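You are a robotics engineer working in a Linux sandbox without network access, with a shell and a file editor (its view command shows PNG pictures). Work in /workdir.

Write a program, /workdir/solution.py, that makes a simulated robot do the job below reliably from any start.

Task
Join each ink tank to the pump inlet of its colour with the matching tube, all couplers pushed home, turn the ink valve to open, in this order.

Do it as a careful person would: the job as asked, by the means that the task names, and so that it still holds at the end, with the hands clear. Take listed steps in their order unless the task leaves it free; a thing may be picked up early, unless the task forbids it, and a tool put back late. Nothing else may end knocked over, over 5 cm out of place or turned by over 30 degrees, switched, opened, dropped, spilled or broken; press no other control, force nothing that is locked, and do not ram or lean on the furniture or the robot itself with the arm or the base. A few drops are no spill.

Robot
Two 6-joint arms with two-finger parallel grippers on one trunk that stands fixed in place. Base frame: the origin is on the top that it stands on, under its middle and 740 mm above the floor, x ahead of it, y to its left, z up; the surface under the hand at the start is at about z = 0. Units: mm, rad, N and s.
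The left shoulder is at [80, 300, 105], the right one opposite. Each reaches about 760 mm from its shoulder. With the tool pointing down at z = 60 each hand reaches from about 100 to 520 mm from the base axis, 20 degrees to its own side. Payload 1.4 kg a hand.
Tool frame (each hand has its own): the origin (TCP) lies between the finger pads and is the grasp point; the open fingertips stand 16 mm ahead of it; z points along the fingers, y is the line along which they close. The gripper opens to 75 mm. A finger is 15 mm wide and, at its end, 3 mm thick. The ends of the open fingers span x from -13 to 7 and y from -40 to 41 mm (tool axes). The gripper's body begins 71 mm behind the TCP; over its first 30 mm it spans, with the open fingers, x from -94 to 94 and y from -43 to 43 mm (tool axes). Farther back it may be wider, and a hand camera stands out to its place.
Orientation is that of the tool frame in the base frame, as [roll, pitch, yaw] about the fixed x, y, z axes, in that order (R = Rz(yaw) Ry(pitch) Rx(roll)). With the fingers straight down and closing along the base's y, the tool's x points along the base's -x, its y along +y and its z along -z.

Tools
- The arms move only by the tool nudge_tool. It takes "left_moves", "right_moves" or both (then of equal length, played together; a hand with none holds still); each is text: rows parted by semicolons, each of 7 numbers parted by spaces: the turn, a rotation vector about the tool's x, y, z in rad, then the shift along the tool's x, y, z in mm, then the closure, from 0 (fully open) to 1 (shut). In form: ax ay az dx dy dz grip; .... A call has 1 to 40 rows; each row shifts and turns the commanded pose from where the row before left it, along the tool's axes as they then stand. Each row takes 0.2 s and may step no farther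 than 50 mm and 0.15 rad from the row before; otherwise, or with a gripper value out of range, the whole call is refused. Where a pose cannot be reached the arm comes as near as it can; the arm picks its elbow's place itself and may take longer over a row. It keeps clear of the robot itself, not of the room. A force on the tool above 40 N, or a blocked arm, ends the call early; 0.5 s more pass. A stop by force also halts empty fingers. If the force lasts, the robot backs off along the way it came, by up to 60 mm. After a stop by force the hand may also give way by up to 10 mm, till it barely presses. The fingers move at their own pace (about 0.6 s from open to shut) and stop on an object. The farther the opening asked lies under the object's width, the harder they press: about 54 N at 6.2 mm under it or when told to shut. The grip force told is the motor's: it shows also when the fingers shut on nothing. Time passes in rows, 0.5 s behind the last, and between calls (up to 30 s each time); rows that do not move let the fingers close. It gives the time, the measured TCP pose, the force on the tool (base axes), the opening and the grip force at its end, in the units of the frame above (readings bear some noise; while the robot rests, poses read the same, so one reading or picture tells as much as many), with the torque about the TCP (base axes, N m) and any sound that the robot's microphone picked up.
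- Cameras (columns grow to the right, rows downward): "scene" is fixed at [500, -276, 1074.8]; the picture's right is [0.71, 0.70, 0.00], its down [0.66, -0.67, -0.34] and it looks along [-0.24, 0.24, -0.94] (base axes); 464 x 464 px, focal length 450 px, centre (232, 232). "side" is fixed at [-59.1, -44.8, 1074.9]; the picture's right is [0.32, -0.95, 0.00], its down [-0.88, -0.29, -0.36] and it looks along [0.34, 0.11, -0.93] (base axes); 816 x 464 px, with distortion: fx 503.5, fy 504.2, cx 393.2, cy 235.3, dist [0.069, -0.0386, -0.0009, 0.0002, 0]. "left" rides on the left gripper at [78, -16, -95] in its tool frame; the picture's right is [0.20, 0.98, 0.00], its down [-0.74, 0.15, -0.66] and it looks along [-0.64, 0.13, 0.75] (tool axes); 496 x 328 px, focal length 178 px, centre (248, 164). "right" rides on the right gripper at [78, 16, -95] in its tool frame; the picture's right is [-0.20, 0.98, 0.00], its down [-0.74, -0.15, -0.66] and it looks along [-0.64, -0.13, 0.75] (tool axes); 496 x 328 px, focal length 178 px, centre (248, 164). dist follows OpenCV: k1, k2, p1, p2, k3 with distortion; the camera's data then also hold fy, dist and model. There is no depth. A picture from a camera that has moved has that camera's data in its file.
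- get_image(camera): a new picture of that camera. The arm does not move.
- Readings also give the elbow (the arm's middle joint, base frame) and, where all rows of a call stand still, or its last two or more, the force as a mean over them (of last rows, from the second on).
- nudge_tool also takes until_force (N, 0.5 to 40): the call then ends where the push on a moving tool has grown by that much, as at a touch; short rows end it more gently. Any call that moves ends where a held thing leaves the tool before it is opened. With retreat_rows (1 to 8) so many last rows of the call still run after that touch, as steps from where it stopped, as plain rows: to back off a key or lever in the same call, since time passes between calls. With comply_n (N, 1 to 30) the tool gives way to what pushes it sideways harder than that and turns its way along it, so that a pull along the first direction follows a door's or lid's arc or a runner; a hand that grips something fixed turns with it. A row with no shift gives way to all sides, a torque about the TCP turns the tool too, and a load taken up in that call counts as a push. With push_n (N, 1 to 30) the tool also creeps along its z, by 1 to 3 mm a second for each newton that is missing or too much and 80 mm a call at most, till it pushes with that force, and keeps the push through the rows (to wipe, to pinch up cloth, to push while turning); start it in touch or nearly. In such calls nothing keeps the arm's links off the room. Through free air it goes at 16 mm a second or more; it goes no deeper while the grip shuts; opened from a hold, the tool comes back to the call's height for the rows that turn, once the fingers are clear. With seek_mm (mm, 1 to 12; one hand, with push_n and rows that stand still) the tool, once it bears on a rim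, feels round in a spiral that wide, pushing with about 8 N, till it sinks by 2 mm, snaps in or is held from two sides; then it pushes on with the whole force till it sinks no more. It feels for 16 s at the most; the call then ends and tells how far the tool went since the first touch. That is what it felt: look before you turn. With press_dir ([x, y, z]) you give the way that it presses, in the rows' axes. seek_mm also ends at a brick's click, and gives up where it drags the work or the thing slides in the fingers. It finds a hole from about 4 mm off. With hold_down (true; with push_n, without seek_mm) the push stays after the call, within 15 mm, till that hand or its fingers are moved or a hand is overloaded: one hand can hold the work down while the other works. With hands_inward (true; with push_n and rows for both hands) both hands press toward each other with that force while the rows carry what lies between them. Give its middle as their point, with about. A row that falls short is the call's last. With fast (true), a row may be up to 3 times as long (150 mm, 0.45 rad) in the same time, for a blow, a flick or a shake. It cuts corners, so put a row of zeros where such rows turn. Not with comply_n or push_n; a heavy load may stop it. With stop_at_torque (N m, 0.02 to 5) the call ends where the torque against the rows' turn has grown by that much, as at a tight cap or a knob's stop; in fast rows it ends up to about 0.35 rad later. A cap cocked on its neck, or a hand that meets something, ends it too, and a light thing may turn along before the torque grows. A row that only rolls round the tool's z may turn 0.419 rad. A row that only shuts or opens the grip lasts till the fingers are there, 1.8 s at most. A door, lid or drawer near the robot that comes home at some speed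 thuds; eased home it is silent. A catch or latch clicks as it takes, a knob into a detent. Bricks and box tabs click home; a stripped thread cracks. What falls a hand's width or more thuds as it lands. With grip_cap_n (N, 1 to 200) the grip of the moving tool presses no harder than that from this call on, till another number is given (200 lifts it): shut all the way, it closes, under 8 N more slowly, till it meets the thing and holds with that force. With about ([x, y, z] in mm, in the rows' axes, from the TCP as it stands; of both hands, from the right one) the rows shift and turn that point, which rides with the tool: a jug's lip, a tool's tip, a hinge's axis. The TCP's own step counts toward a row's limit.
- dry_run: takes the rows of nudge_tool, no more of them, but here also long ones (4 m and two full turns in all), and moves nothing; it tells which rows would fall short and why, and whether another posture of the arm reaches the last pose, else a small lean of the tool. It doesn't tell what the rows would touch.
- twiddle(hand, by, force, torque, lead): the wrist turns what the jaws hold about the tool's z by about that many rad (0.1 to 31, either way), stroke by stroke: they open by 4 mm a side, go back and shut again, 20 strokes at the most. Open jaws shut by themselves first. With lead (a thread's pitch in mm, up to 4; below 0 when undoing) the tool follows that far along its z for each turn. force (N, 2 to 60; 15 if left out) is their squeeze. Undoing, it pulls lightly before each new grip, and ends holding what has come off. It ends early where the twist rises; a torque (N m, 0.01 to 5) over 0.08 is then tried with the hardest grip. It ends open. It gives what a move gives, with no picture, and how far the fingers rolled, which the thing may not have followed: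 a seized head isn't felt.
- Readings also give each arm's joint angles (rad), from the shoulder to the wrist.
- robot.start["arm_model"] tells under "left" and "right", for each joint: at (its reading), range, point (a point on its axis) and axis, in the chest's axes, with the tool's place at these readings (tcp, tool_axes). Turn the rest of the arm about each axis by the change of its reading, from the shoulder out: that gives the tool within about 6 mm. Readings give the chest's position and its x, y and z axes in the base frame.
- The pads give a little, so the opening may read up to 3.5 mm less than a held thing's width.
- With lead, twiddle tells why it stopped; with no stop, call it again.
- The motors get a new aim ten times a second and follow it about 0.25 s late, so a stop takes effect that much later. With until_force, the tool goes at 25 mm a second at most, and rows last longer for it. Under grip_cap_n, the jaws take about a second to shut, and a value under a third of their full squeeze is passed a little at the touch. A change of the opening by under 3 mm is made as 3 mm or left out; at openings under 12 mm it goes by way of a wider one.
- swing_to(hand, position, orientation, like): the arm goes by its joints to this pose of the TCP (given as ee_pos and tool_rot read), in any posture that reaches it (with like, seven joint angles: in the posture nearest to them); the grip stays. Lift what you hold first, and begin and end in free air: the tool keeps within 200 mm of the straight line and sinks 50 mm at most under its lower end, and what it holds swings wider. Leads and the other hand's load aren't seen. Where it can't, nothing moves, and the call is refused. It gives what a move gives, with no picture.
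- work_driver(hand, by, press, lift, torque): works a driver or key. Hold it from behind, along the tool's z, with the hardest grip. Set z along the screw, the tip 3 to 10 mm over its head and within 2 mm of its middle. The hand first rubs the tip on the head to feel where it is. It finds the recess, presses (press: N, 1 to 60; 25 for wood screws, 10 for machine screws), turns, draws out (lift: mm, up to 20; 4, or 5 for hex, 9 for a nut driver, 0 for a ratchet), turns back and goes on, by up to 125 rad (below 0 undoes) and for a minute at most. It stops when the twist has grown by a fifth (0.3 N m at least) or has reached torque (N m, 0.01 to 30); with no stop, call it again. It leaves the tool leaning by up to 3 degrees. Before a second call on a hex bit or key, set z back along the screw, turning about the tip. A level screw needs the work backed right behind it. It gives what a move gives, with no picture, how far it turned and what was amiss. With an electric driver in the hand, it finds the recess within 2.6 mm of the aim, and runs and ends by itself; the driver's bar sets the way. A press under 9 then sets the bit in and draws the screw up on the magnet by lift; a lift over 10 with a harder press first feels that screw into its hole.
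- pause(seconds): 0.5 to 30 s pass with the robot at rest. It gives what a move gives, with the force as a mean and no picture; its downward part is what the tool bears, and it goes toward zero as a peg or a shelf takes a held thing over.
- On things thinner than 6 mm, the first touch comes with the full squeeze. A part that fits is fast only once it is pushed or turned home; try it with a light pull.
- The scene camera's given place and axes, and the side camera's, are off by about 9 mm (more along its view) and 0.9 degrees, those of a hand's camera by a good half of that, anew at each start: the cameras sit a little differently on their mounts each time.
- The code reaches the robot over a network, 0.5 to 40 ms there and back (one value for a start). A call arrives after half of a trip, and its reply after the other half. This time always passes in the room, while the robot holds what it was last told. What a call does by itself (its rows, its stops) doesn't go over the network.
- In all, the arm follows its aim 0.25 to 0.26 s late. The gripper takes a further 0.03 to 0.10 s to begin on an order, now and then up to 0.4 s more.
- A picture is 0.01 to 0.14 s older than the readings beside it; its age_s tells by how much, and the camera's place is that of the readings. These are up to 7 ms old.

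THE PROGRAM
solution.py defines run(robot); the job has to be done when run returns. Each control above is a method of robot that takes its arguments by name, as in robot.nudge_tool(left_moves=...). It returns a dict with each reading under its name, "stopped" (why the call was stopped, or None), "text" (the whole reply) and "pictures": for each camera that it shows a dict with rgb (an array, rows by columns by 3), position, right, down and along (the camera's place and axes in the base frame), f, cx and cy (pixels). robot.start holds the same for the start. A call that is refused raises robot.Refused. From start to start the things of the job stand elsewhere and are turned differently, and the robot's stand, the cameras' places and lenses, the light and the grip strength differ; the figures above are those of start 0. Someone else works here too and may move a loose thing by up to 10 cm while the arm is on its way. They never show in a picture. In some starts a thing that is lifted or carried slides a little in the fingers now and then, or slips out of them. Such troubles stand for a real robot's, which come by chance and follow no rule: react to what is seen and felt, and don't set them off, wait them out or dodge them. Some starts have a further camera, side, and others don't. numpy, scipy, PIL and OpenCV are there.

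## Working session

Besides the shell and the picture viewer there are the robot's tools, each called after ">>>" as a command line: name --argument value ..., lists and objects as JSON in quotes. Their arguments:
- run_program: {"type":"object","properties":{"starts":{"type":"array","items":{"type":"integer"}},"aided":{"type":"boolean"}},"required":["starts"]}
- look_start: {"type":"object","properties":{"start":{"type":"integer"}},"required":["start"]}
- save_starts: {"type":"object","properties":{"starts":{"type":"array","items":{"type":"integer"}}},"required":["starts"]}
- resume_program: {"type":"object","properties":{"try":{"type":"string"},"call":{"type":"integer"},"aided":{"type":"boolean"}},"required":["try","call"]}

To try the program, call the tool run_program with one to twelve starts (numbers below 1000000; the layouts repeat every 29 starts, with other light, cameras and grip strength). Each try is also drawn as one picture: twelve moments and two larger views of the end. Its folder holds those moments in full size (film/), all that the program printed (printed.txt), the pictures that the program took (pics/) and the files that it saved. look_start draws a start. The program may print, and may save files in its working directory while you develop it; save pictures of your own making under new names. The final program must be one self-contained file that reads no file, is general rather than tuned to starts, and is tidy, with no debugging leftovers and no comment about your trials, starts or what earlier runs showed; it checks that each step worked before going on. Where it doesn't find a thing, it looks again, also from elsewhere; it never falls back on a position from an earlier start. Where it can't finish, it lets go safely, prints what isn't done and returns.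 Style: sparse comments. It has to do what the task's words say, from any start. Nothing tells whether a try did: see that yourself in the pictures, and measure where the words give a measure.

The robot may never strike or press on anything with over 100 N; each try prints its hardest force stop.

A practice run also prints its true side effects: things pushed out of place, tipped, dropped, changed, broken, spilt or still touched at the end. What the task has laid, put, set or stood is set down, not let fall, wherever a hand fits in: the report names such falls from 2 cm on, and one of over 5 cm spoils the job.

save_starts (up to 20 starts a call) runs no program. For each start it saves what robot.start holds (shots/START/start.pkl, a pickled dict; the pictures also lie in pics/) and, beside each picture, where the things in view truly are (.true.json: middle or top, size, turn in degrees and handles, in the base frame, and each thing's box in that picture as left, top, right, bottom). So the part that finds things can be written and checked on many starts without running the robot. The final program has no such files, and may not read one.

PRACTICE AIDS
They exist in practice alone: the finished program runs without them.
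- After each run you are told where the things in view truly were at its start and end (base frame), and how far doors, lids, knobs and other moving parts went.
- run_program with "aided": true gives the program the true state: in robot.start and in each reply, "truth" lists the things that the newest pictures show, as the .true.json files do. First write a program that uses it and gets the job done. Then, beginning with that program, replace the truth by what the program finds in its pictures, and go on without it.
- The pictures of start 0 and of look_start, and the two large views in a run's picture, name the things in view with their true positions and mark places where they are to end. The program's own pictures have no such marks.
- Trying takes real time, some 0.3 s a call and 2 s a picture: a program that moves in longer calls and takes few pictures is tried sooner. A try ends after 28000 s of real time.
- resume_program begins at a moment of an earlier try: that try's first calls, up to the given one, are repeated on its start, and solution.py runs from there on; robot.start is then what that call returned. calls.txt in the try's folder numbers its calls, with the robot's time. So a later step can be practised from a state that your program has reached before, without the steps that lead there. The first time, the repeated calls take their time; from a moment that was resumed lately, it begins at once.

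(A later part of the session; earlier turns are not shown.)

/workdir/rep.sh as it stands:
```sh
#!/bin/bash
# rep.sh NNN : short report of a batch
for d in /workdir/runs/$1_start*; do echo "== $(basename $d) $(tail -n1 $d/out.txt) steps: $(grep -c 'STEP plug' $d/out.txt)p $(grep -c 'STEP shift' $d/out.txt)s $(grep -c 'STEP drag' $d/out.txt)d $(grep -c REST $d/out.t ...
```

>>> run_program --starts '[53,44,40,39,25,26,27,28]'

```text
start 53: the program ran to its end; ended at 944 s after 735 calls; force stops 0; side effects: none; picture: runs/037_start53/film.png
truly, at the start (base frame, mm): magenta ink tube middle [220.0, 312.0, 3.0]; magenta coupler middle [286.0, 394.0, 8.0], turned -57.0 degrees; magenta coupler middle [321.0, 341.0, 8.0], turned -57.0 degrees; cyan ink tube middle [217.0, 218.0, 3.0]; cyan coupler middle [318.0, 248.0, 8.0], turned -91.0 degrees; cyan coupler middle [317.0, 185.0, 8.0], turned -91.0 degrees; white ink tube middle [282.0, 131.0, 3.0]; white coupler middle [388.0, 138.0, 8.0], turned -104.0 degrees; white coupler middle [373.0, 75.0, 8.0], turned -104.0 degrees; black ink tube middle [275.0, -31.0, 3.0]; black coupler middle [362.0, 29.0, 8.0], turned -73.0 degrees; black coupler middle [381.0, -32.0, 8.0], turned -73.0 degrees; yellow ink tube middle [276.0, -143.0, 4.0]; yellow coupler middle [366.0, -88.0, 7.0], turned -75.0 degrees; yellow coupler middle [381.0, -150.0, 7.0], turned -78.0 degrees; green ink tube middle [255.0, -218.0, 5.0]
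truly, at the end (base frame, mm): magenta ink tube middle [331.0, 139.0, 23.0]; magenta coupler middle [422.0, 220.0, 45.0], turned -90.0 degrees; magenta coupler middle [422.0, 60.0, 45.0], turned -90.0 degrees; cyan ink tube middle [347.0, 219.0, 26.0]; cyan coupler middle [422.0, 340.0, 45.0], turned -89.0 degrees; cyan coupler middle [422.0, 100.0, 45.0], turned -90.0 degrees; white ink tube middle [326.0, -81.0, 23.0]; white coupler middle [422.0, -20.0, 45.0], turned -90.0 degrees; white coupler middle [422.0, -140.0, 45.0], turned -90.0 degrees; black ink tube middle [328.0, 212.0, 24.0]; black coupler middle [422.0, 280.0, 45.0], turned -90.0 degrees; black coupler middle [422.0, 140.0, 45.0], turned -90.0 degrees; yellow ink tube middle [358.0, -120.0, 38.0]; yellow coupler middle [422.0, 20.0, 45.0], turned -90.0 degrees; yellow coupler middle [422.0, -260.0, 45.0], turned -91.0 degrees; green ink tube middle [328.0, -128.0, 25.0]
Trying again: the right arm was stopped: out of reach.

start 44: the program ran to its end; ended at 981 s after 746 calls; force stops 0; side effects: none; picture: runs/037_start44/film.png
truly, at the start (base frame, mm): magenta ink tube middle [293.0, 326.0, 3.0]; magenta coupler middle [392.0, 363.0, 8.0], turned -87.0 degrees; magenta coupler middle [395.0, 299.0, 8.0], turned -87.0 degrees; cyan ink tube middle [271.0, 154.0, 4.0]; cyan coupler middle [356.0, 224.0, 7.0], turned -66.0 degrees; cyan coupler middle [371.0, 166.0, 7.0], turned -66.0 degrees; white ink tube middle [274.0, 72.0, 5.0]; white coupler middle [378.0, 72.0, 7.0], turned -104.0 degrees; white coupler middle [362.0, 12.0, 7.0], turned -110.0 degrees; black ink tube middle [258.0, -70.0, 3.0]; black coupler middle [364.0, -59.0, 8.0], turned -101.0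 degrees; black coupler middle [351.0, -121.0, 8.0], turned -101.0 degrees; yellow ink tube middle [222.0, -193.0, 3.0]; yellow coupler middle [324.0, -165.0, 8.0], turned -92.0 degrees; yellow coupler middle [322.0, -229.0, 8.0], turned -92.0 degrees; green ink tube middle [208.0, -350.0, 3.0]
truly, at the end (base frame, mm): magenta ink tube middle [330.0, 92.0, 26.0]; magenta coupler middle [422.0, 170.0, 45.0], turned -90.0 degrees; magenta coupler middle [422.0, 10.0, 45.0], turned -90.0 degrees; cyan ink tube middle [347.0, 169.0, 26.0]; cyan coupler middle [422.0, 290.0, 45.0], turned -90.0 degrees; cyan coupler middle [422.0, 50.0, 45.0], turned -90.0 degrees; white ink tube middle [326.0, -130.0, 23.0]; white coupler middle [422.0, -70.0, 45.0], turned -89.0 degrees; white coupler middle [422.0, -190.0, 45.0], turned -90.0 degrees; black ink tube middle [328.0, 162.0, 24.0]; black coupler middle [422.0, 230.0, 45.0], turned -90.0 degrees; black coupler middle [422.0, 90.0, 45.0], turned -91.0 degrees; yellow ink tube middle [361.0, -170.0, 32.0]; yellow coupler middle [422.0, -30.0, 45.0], turned -90.0 degrees; yellow coupler middle [422.0, -310.0, 45.0], turned -91.0 degrees; green ink tube middle [327.0, -179.0, 26.0]

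start 40: the program ran to its end; ended at 1216 s after 934 calls; force stops 0; side effects: none; picture: runs/037_start40/film.png
truly, at the start (base frame, mm): magenta ink tube middle [282.0, 422.0, 3.0]; magenta coupler middle [388.0, 422.0, 8.0], turned -108.0 degrees; magenta coupler middle [368.0, 361.0, 8.0], turned -108.0 degrees; cyan ink tube middle [242.0, 278.0, 3.0]; cyan coupler middle [347.0, 263.0, 8.0], turned -116.0 degrees; cyan coupler middle [319.0, 206.0, 8.0], turned -116.0 degrees; white ink tube middle [261.0, 56.0, 3.0]; white coupler middle [336.0, 131.0, 8.0], turned -63.0 degrees; white coupler middle [365.0, 74.0, 8.0], turned -63.0 degrees; black ink tube middle [228.0, -32.0, 4.0]; black coupler middle [323.0, 18.0, 7.0], turned -79.0 degrees; black coupler middle [331.0, -44.0, 7.0], turned -81.0 degrees; yellow ink tube middle [219.0, -107.0, 5.0]; yellow coupler middle [319.0, -101.0, 8.0], turned -106.0 degrees; yellow coupler middle [315.0, -163.0, 7.0], turned -103.0 degrees; green ink tube middle [288.0, -299.0, 3.0]
truly, at the end (base frame, mm): magenta ink tube middle [331.0, 138.0, 23.0]; magenta coupler middle [422.0, 220.0, 45.0], turned -90.0 degrees; magenta coupler middle [422.0, 60.0, 45.0], turned -90.0 degrees; cyan ink tube middle [347.0, 219.0, 26.0]; cyan coupler middle [422.0, 340.0, 45.0], turned -90.0 degrees; cyan coupler middle [422.0, 100.0, 45.0], turned -90.0 degrees; white ink tube middle [326.0, -82.0, 27.0]; white coupler middle [422.0, -20.0, 45.0], turned -90.0 degrees; white coupler middle [422.0, -140.0, 45.0], turned -90.0 degrees; black ink tube middle [329.0, 208.0, 24.0]; black coupler middle [422.0, 280.0, 45.0], turned -90.0 degrees; black coupler middle [422.0, 140.0, 45.0],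 turned -91.0 degrees; yellow ink tube middle [359.0, -119.0, 35.0]; yellow coupler middle [422.0, 19.0, 44.0], turned -88.0 degrees; yellow coupler middle [422.0, -259.0, 45.0], turned -91.0 degrees; green ink tube middle [328.0, -132.0, 22.0]

start 39: the program ran to its end; ended at 1014 s after 770 calls; force stops 0; side effects: none; picture: runs/037_start39/film.png
truly, at the start (base frame, mm): magenta ink tube middle [237.0, 392.0, 3.0]; magenta coupler middle [342.0, 400.0, 8.0], turned -104.0 degrees; magenta coupler middle [327.0, 338.0, 8.0], turned -104.0 degrees; cyan ink tube middle [279.0, 239.0, 3.0]; cyan coupler middle [368.0, 295.0, 8.0], turned -76.0 degrees; cyan coupler middle [384.0, 233.0, 8.0], turned -76.0 degrees; white ink tube middle [216.0, 90.0, 3.0]; white coupler middle [307.0, 145.0, 8.0], turned -77.0 degrees; white coupler middle [321.0, 83.0, 8.0], turned -77.0 degrees; black ink tube middle [258.0, 69.0, 4.0]; black coupler middle [358.0, 33.0, 7.0], turned -126.0 degrees; black coupler middle [319.0, -18.0, 7.0], turned -129.0 degrees; yellow ink tube middle [286.0, -125.0, 3.0]; yellow coupler middle [391.0, -113.0, 8.0], turned -101.0 degrees; yellow coupler middle [379.0, -176.0, 8.0], turned -101.0 degrees; green ink tube middle [256.0, -249.0, 3.0]
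truly, at the end (base frame, mm): magenta ink tube middle [331.0, 139.0, 22.0]; magenta coupler middle [422.0, 220.0, 45.0], turned -90.0 degrees; magenta coupler middle [422.0, 60.0, 45.0], turned -90.0 degrees; cyan ink tube middle [345.0, 222.0, 29.0]; cyan coupler middle [422.0, 340.0, 45.0], turned -90.0 degrees; cyan coupler middle [422.0, 100.0, 45.0], turned -90.0 degrees; white ink tube middle [326.0, -81.0, 24.0]; white coupler middle [422.0, -20.0, 45.0], turned -90.0 degrees; white coupler middle [422.0, -140.0, 45.0], turned -90.0 degrees; black ink tube middle [328.0, 212.0, 25.0]; black coupler middle [422.0, 280.0, 45.0], turned -90.0 degrees; black coupler middle [422.0, 140.0, 45.0], turned -91.0 degrees; yellow ink tube middle [359.0, -120.0, 35.0]; yellow coupler middle [422.0, 20.0, 45.0], turned -90.0 degrees; yellow coupler middle [422.0, -260.0, 45.0], turned -91.0 degrees; green ink tube middle [329.0, -129.0, 22.0]

start 25: the program ran to its end; ended at 956 s after 730 calls; force stops 0; side effects: none; picture: runs/037_start25/film.png
truly, at the start (base frame, mm): magenta ink tube middle [235.0, 224.0, 3.0]; magenta coupler middle [329.0, 271.0, 8.0], turned -81.0 degrees; magenta coupler middle [339.0, 208.0, 8.0], turned -81.0 degrees; cyan ink tube middle [218.0, 135.0, 3.0]; cyan coupler middle [323.0, 126.0, 8.0], turned -113.0 degrees; cyan coupler middle [299.0, 67.0, 8.0], turned -113.0 degrees; white ink tube middle [214.0, -44.0, 3.0]; white coupler middle [306.0, 9.0, 8.0], turned -78.0 degrees; white coupler middle [320.0, -54.0, 8.0], turned -78.0 degrees; black ink tube middle [289.0, -61.0, 4.0]; black coupler middle [375.0, 2.0, 7.0], turned -72.0 degrees; black coupler middle [394.0, -59.0, 7.0], turned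 -72.0 degrees; yellow ink tube middle [251.0, -210.0, 3.0]; yellow coupler middle [354.0, -235.0, 8.0], turned -121.0 degrees; yellow coupler middle [321.0, -289.0, 8.0], turned -121.0 degrees; green ink tube middle [224.0, -370.0, 3.0]
truly, at the end (base frame, mm): magenta ink tube middle [331.0, 39.0, 23.0]; magenta coupler middle [422.0, 120.0, 45.0], turned -90.0 degrees; magenta coupler middle [422.0, -40.0, 45.0], turned -90.0 degrees; cyan ink tube middle [346.0, 121.0, 27.0]; cyan coupler middle [422.0, 240.0, 45.0], turned -90.0 degrees; cyan coupler middle [422.0, 0.0, 45.0], turned -91.0 degrees; white ink tube middle [327.0, -180.0, 23.0]; white coupler middle [422.0, -120.0, 45.0], turned -90.0 degrees; white coupler middle [422.0, -240.0, 45.0], turned -90.0 degrees; black ink tube middle [329.0, 116.0, 27.0]; black coupler middle [422.0, 40.0, 45.0], turned 90.0 degrees; black coupler middle [422.0, 180.0, 45.0], turned 90.0 degrees; yellow ink tube middle [362.0, -220.0, 31.0]; yellow coupler middle [422.0, -80.0, 45.0], turned -90.0 degrees; yellow coupler middle [422.0, -360.0, 45.0], turned -90.0 degrees; green ink tube middle [327.0, -228.0, 26.0]

start 26: the program ran to its end; ended at 1068 s after 829 calls; force stops 0; side effects: none; picture: runs/037_start26/film.png
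truly, at the start (base frame, mm): magenta ink tube middle [261.0, 301.0, 3.0]; magenta coupler middle [354.0, 351.0, 8.0], turned -80.0 degrees; magenta coupler middle [365.0, 288.0, 8.0], turned -80.0 degrees; cyan ink tube middle [259.0, 174.0, 3.0]; cyan coupler middle [364.0, 185.0, 8.0], turned -101.0 degrees; cyan coupler middle [352.0, 122.0, 8.0], turned -101.0 degrees; white ink tube middle [260.0, -3.0, 3.0]; white coupler middle [343.0, 62.0, 8.0], turned -69.0 degrees; white coupler middle [366.0, 2.0, 8.0], turned -69.0 degrees; black ink tube middle [231.0, -114.0, 3.0]; black coupler middle [314.0, -49.0, 8.0], turned -69.0 degrees; black coupler middle [337.0, -108.0, 8.0], turned -69.0 degrees; yellow ink tube middle [220.0, -253.0, 3.0]; yellow coupler middle [301.0, -185.0, 8.0], turned -68.0 degrees; yellow coupler middle [325.0, -244.0, 8.0], turned -68.0 degrees; green ink tube middle [249.0, -364.0, 3.0]
truly, at the end (base frame, mm): magenta ink tube middle [329.0, 89.0, 26.0]; magenta coupler middle [422.0, 170.0, 44.0], turned -91.0 degrees; magenta coupler middle [422.0, 10.0, 45.0], turned -91.0 degrees; cyan ink tube middle [347.0, 169.0, 25.0]; cyan coupler middle [422.0, 290.0, 45.0], turned -90.0 degrees; cyan coupler middle [422.0, 50.0, 45.0], turned -90.0 degrees; white ink tube middle [326.0, -132.0, 24.0]; white coupler middle [422.0, -70.0, 45.0], turned -89.0 degrees; white coupler middle [422.0, -190.0, 45.0], turned -90.0 degrees; black ink tube middle [328.0, 161.0, 24.0]; black coupler middle [422.0, 230.0, 45.0], turned -90.0 degrees; black coupler middle [422.0, 90.0, 45.0], turned -90.0 degrees; yellow ink tube middle [362.0, -170.0, 31.0]; yellow coupler middle [422.0, -30.0, 45.0], turned -90.0 degrees; yellow coupler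 middle [422.0, -310.0, 45.0], turned -90.0 degrees; green ink tube middle [328.0, -179.0, 24.0]
Trying again: the magenta coupler does not go in.

start 27: the program ran to its end; ended at 1036 s after 830 calls; force stops 0; side effects: none; picture: runs/037_start27/film.png
truly, at the start (base frame, mm): magenta ink tube middle [207.0, 298.0, 5.0]; magenta coupler middle [294.0, 355.0, 7.0], turned -73.0 degrees; magenta coupler middle [311.0, 306.0, 8.0], turned -73.0 degrees; cyan ink tube middle [265.0, 230.0, 3.0]; cyan coupler middle [370.0, 213.0, 8.0], turned -117.0 degrees; cyan coupler middle [341.0, 156.0, 8.0], turned -117.0 degrees; white ink tube middle [286.0, 90.0, 3.0]; white coupler middle [389.0, 63.0, 8.0], turned -122.0 degrees; white coupler middle [355.0, 9.0, 8.0], turned -122.0 degrees; black ink tube middle [220.0, -100.0, 3.0]; black coupler middle [321.0, -67.0, 8.0], turned -90.0 degrees; black coupler middle [321.0, -131.0, 8.0], turned -90.0 degrees; yellow ink tube middle [213.0, -202.0, 3.0]; yellow coupler middle [318.0, -184.0, 8.0], turned -98.0 degrees; yellow coupler middle [309.0, -247.0, 8.0], turned -98.0 degrees; green ink tube middle [289.0, -359.0, 3.0]
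truly, at the end (base frame, mm): magenta ink tube middle [331.0, 88.0, 23.0]; magenta coupler middle [422.0, 170.0, 45.0], turned -91.0 degrees; magenta coupler middle [422.0, 10.0, 45.0], turned -90.0 degrees; cyan ink tube middle [347.0, 169.0, 26.0]; cyan coupler middle [422.0, 290.0, 45.0], turned -90.0 degrees; cyan coupler middle [422.0, 50.0, 45.0], turned -90.0 degrees; white ink tube middle [326.0, -131.0, 24.0]; white coupler middle [422.0, -70.0, 45.0], turned -90.0 degrees; white coupler middle [422.0, -190.0, 45.0], turned -90.0 degrees; black ink tube middle [328.0, 162.0, 24.0]; black coupler middle [422.0, 230.0, 45.0], turned -90.0 degrees; black coupler middle [422.0, 90.0, 45.0], turned -90.0 degrees; yellow ink tube middle [361.0, -170.0, 32.0]; yellow coupler middle [422.0, -30.0, 45.0], turned -89.0 degrees; yellow coupler middle [422.0, -310.0, 45.0], turned -91.0 degrees; green ink tube middle [327.0, -178.0, 26.0]
Trying again: the magenta coupler does not go in.
Trying again: the magenta coupler does not go in.

start 28: the program ran to its end; ended at 930 s after 726 calls; force stops 0; side effects: none; picture: runs/037_start28/film.png
truly, at the start (base frame, mm): magenta ink tube middle [282.0, 359.0, 3.0]; magenta coupler middle [372.0, 415.0, 8.0], turned -76.0 degrees; magenta coupler middle [387.0, 353.0, 8.0], turned -76.0 degrees; cyan ink tube middle [182.0, 186.0, 3.0]; cyan coupler middle [276.0, 235.0, 8.0], turned -80.0 degrees; cyan coupler middle [287.0, 172.0, 8.0], turned -80.0 degrees; white ink tube middle [280.0, 74.0, 3.0]; white coupler middle [362.0, 139.0, 8.0], turned -69.0 degrees; white coupler middle [386.0, 80.0, 8.0], turned -68.0 degrees; black ink tube middle [273.0, -13.0, 3.0]; black coupler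 middle [378.0, 3.0, 8.0], turned -99.0 degrees; black coupler middle [367.0, -60.0, 8.0], turned -100.0 degrees; yellow ink tube middle [268.0, -200.0, 3.0]; yellow coupler middle [356.0, -142.0, 8.0], turned -75.0 degrees; yellow coupler middle [373.0, -204.0, 8.0], turned -75.0 degrees; green ink tube middle [249.0, -320.0, 3.0]
truly, at the end (base frame, mm): magenta ink tube middle [330.0, 138.0, 22.0]; magenta coupler middle [422.0, 220.0, 44.0], turned -92.0 degrees; magenta coupler middle [422.0, 60.0, 45.0], turned -90.0 degrees; cyan ink tube middle [347.0, 221.0, 26.0]; cyan coupler middle [422.0, 340.0, 45.0], turned -90.0 degrees; cyan coupler middle [422.0, 100.0, 45.0], turned -90.0 degrees; white ink tube middle [326.0, -80.0, 23.0]; white coupler middle [422.0, -20.0, 45.0], turned -90.0 degrees; white coupler middle [422.0, -140.0, 45.0], turned -90.0 degrees; black ink tube middle [328.0, 211.0, 24.0]; black coupler middle [422.0, 280.0, 45.0], turned -90.0 degrees; black coupler middle [422.0, 140.0, 45.0], turned -90.0 degrees; yellow ink tube middle [362.0, -120.0, 32.0]; yellow coupler middle [422.0, 20.0, 45.0], turned -89.0 degrees; yellow coupler middle [422.0, -260.0, 45.0], turned -90.0 degrees; green ink tube middle [327.0, -130.0, 25.0]
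Trying again: the right arm was stopped: stopped in row 5 (right hand): the held thing left the tool; the commanded pose is now the measured one.
```

```bash
cd /workdir; ./rep.sh 037 | cut -c1-170; ls runs/037_start25/film | head -20; grep -B6 -A3 "TROUBLE" runs/037_start53/out.txt | cut -c1-200
```

```text
== 037_start25 [730] END 1426 cpu 74 MB 250 steps: 12p 0s 5d 2r touches 14
-1.75* -0.75 -0.5 -1.25 -1.25 -1.25 -1.0 -2.0 -1.5 -2.5* -1.5 -0.75 L-89 L-180 
== 037_start26 [829] END 1603 cpu 84 MB 246 steps: 13p 1s 4d 5r touches 21
[724] TROUBLE the magenta coupler does not go in
-1.25 -1.25 0.25 -1.25 -1.5 -1.25 -1.0 -1.75 -1.25 0.25 -1.5* -1.5 L-89 L-180 
== 037_start27 [830] END 1690 cpu 70 MB 248 steps: 14p 0s 2d 4r touches 33
[477] TROUBLE the magenta coupler does not go in
[577] TROUBLE the magenta coupler does not go in
-1.5 -1.5 -0.75 -1.25 -1.25 -1.25 -1.0 -1.5 -1.25 0.0 -1.0* -1.25 L-89 L-180 
== 037_start28 [726] END 1352 cpu 69 MB 244 steps: 13p 0s 3d 2r touches 18
[387]    STOP stopped in row 5 (right hand): the held thing left the tool; the commanded pose is now the measured one False [-116.
[389] TROUBLE the right arm was stopped: stopped in row 5 (right hand): the held thing left the tool; the commanded pose is now th
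-1.5 -1.5 0.0 -1.25 -1.5 -1.25 -1.5 -1.0* -1.0 -0.5 -0.75 -0.75 L-89 L-181 
== 037_start39 [770] END 1561 cpu 76 MB 249 steps: 12p 0s 4d 4r touches 17
-1.5 -1.75 -0.5 -1.25 -0.5 -1.25 -1.5 -1.75 -1.5 -1.75 -1.5 -1.75* L-88 L-180 
== 037_start40 [934] END 1883 cpu 106 MB 338 steps: 12p 2s 6d 3r touches 14
-1.0 -1.5 -0.75 -1.25 -1.5 -0.75 0.0 -1.5* -1.25 -1.0 -1.0 -1.25* L0 L-88 L-180 
== 037_start44 [746] END 1420 cpu 75 MB 249 steps: 12p 1s 3d 2r touches 16
-1.5 -0.75 -1.5 -1.25 -1.0 -1.0 -1.0 -1.25 -1.0 -0.75* -1.75* -0.75 L-89 L-180 
== 037_start53 [735] END 1357 cpu 75 MB 247 steps: 13p 0s 3d 3r touches 16
[604]    STOP ight hand out of reach, approached as far as the arm can: row 1 (row 1: the arm would meet the robot's body; short b
[606]    STOP right hand out of reach, approached as far as the arm can: row 1 (row 1: the arm would meet the robot's body; short 
[606] TROUBLE the right arm was stopped: out of reach
-1.75 -1.75 -0.75 -1.5 -1.5 -1.0 -1.5 -0.5 -1.0 -0.5 -1.0 -1.75* L-88 L-180 
00_0s.png
01_38s.png
02_73s.png
03_115s.png
04_164s.png
05_230s.png
06_326s.png
07_452s.png
08_623s.png
09_733s.png
10_859s.png
11_956s.png
chest position: [0.1, -0.0, 105.1]
chest axes: [[1.0, 0.0, 0.0], [0.0, 1.0, 0.0], [0.0, 0.0, 1.0]] False [-196.1 -237.9   15.7]
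[606]    STOP right hand out of reach, approached as far as the arm can: row 1 (row 1: the arm would meet the robot's body; short by 11.0 mm and 0.0 rad)
right joints allow a turn about the tool's z of: [1.571, 0.0]
chest position: [0.1, -0.0, 105.1]
chest axes: [[1.0, 0.0, 0.0], [0.0, 1.0, 0.0], [0.0, 0.0, 1.0]] False [-196.5 -237.7   15.3]
[606] TROUBLE the right arm was stopped: out of reach
[627]  option yellow [-213.6 -142.7    7.5] yaw 18 pit 0.1 q 3.21 to -20.0 cost 123 pin 0 []
[627]  option yellow [-183.6 -239.6    7.6] yaw 1 pit 0.1 q 4.33 to -300.0 cost 58 pin 0 []
[629]   refused plug right yellow [-183.6 -239.6    7.6] yaw 1 pit 0.1 q 4.33
```

View /workdir/runs/037_start25/film.png

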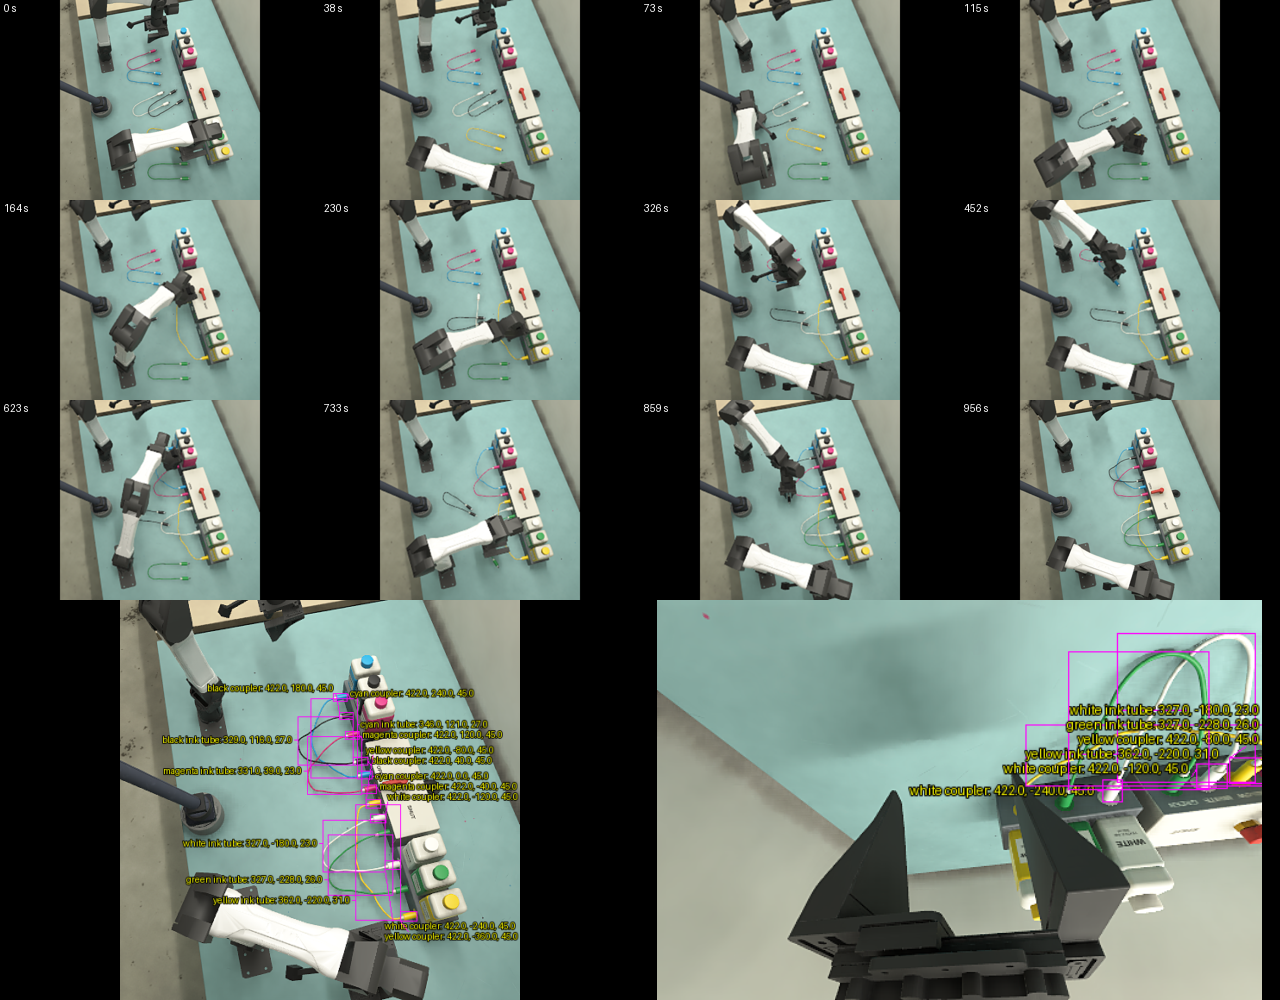

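```bash
cd /workdir; awk '/STEP/{buf=""} {buf=buf"\n"$0} /TROUBLE/{print buf}' runs/037_start27/out.txt | grep "STEP\|held\|seen\|touch\|TROUBLE" | cut -c1-150; echo; awk '/STEP/{buf=""} {buf=buf"\n"$0} /TROUBLE/{print buf}' runs/037_start26/out.txt | grep "STEP\|held\|seen\|TROUBLE" | cut -c1-150; grep -A40 "^\[577\] TROUBLE" runs/037_start27/out.txt | grep "STEP\|held\|seen\|touch\|TROUBLE" | cut -c1-150 | head;  grep -A40 "^\[724\] TROUBLE" runs/037_start26/out.txt | grep "STEP\|held\|seen\|touch\|TROUBLE" | cut -c1-150 | head -8
```

```text
[398] STEP plug left magenta [-170.1  207.2    7.8] yaw 81 pit -0.0 q 2.12 to 180.0 [0.5 0. ] magenta [-75.   20.    7.5] yaw -40 pit 0.0 q 0.00 REST 
[415]   held magenta [-2.  -0.  15.1] yaw -180 pit 42.5 q 0.00 -> magenta [-2.  -0.1 18.3] yaw 180 pit 40.9 q 0.82 13.6
[419]    touch [ 0.  -0.5] [0.7 0.1] [ 0.7  0.4 -0.6]
[422]     seen [2.5 0.3 1. ]
[426]    touch [-0.5 -1. ] [1.1 0.3] [ 0.6 -1.1 -1.2]
[429]     seen [ 2.6 -1.9 -0.3]
[433]    touch [ 1.  -1.5] [-0.6 -1.1] [ 1.7  1.3 -1.2]
[436]     seen [ 2.6  1.4 -0.1]
[440]    touch [ 0. -2.] [ 0.4 -0.6] [ 1.5 -0.9 -1.3]
[443]     seen [ 2.7 -1.1 -0.3]
[447]    touch [-0.5  1.5] [-0.9  0.2] [2.6 0.3 1.3]
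[450]     seen [3.  0.2 2.1]
[454]    touch [ 0.5 -2.5] [-0.2 -0.8] [ 1.9  0.5 -0.7]
[457]     seen [2.6 0.1 0.1]
[461]    touch [ 1.5 -2.5] [0.1 0.8] [ 0.7  1.1 -3.3]
[464]     seen [ 2.9  0.1 -1.4]
[468]    touch [-2.   1.5] [-1.3 -1.3] [1.7 0.4 3.1]
[471]     seen [3.1 0.5 4.2]
[477] TROUBLE the magenta coupler does not go in
[486] STEP plug left magenta [-162.8  207.     7.6] yaw 75 pit -0.1 q 3.36 to 180.0 [0.5 0. ] magenta [-75.   20.    7.5] yaw -40 pit 0.0 q 0.00 REST 
[503]   held magenta [-1.8  0.  16.1] yaw -180 pit 42.3 q 0.00 -> magenta [-7.4 -0.3 18.2] yaw -180 pit 42.2 q 0.65 13.3
[507]    touch [ 0.  -0.5] [ 0.5 -1.4] [-1.8  0.6 -2.3]
[510]     seen [ 2.9  0.4 -2.1]
[526]    touch [0. 0.] [ 2.  -5.4] [-0.1 -4.6  5.8]
[529]     seen [-0.1 -4.6  6.1]
[533]    touch [0. 0.] [-1.9  1. ] [-0.8  1.5 -0.4]
[536]     seen [-0.5  1.3  0.2]
[540]    touch [-1.  0.] [-1.   0.2] [-0.  -1.6  3.6]
[543]     seen [-0.  -1.5  4.2]
[547]    touch [-1.  0.] [-0.9  1.7] [-0.4 -0.7  1.5]
[550]     seen [-0.5 -0.6  1.6]
[554]    touch [-1.5 -1. ] [0.8 3.4] [-1.  -2.8 -1.6]
[557]     seen [-0.4 -2.9 -1.2]
[561]    touch [1.5 0.5] [0.3 1.5] [-1.   0.7  1.3]
[564]     seen [-0.4  0.6  1.7]
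[568]    touch [-1.5 -0.5] [0.1 1.3] [-1.8 -1.9 -0.3]
[571]     seen [-0.5 -1.7  0.5]
[577] TROUBLE the magenta coupler does not go in

[644] STEP plug left magenta [-142.2  253.4    7.7] yaw 78 pit 0.1 q 3.30 to 180.0 [0.5 0. ] magenta [-75.   20.    7.5] yaw -40 pit 0.0 q 0.00 REST m
[660]   held magenta [-5.6 -0.  15.4] yaw 180 pit 41.8 q 0.00 -> magenta [-9.4 -1.6 18.1] yaw 180 pit 41.7 q 0.34 13.7
[662]   held magenta [-5.6 -0.  15.4] yaw 180 pit 41.8 q 0.00 -> magenta [-10.1  -0.4  15. ] yaw -180 pit 42.0 q 0.44 13.7
[669]     seen [-6.  -0.9 -6.5]
[676]     seen [-6.7 -0.7 -1.6]
[683]     seen [-6.8 -0.4 -0.6]
[690]     seen [-6.8 -0.3 -0.3]
[697]     seen [-6.8 -0.1  0.5]
[704]     seen [-6.9  0.6 -0.5]
[711]     seen [-6.9 -2.5  0.1]
[718]     seen [-6.9  0.8  0.1]
[724] TROUBLE the magenta coupler does not go in
[577] TROUBLE the magenta coupler does not go in
[586] STEP plug left magenta [-161.4  211.7    7.6] yaw 73 pit 0.2 q 3.28 to 180.0 [0.5 0. ] magenta [-75.   20.    7.5] yaw -40 pit 0.0 q 0.00 REST m
[604]   held magenta [-2.7  0.  14.8] yaw -180 pit 42.0 q 0.00 -> magenta [-3.8  0.3 16.4] yaw -180 pit 42.4 q 0.89 13.3
[608]    touch [ 0.  -0.5] [ 0.4 -0.8] [ 0.  -0.8 -1.1]
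[611]     seen [ 7.8  0.3 -0.1]
[639] STEP plug left black [-191.3  -29.4    7.5] yaw -42 pit 0.0 q 3.71 to 240.0 [0.7 0. ] black [-195.    40.     7.5] yaw -84 pit 0.0 q 0.00 None t
[648]   held black [-4.  -0.  15.7] yaw 180 pit 42.3 q 0.00 -> black [-5.5 -0.  17.3] yaw -180 pit 43.1 q 0.81 13.3
[652]    touch [ 0.  -0.5] [ 0.1 -2.1] [-0.2  0.4 -1.1]
[655]     seen [ 2.3 -0.2  1.7]
[659]    touch [ 0. -1.] [-0.3 -1.2] [ 1.9  2.  -1. ]
[724] TROUBLE the magenta coupler does not go in
[747] STEP plug left magenta [-156.9  242.4    7.4] yaw 81 pit -0.1 q 4.94 to 180.0 [0.5 0. ] magenta [-75.   20.    7.5] yaw -40 pit 0.0 q 0.00 REST 
[763]   held magenta [-4.9 -0.  13.6] yaw -180 pit 41.8 q 0.00 -> magenta [-7.6 -0.2 15.3] yaw 180 pit 39.9 q 0.56 13.2
[767]    touch [ 0.  -0.5] [0.8 0.4] [-1.   0.1 -0.2]
[770]     seen [ 1.8 -0.4 -0.5]
```

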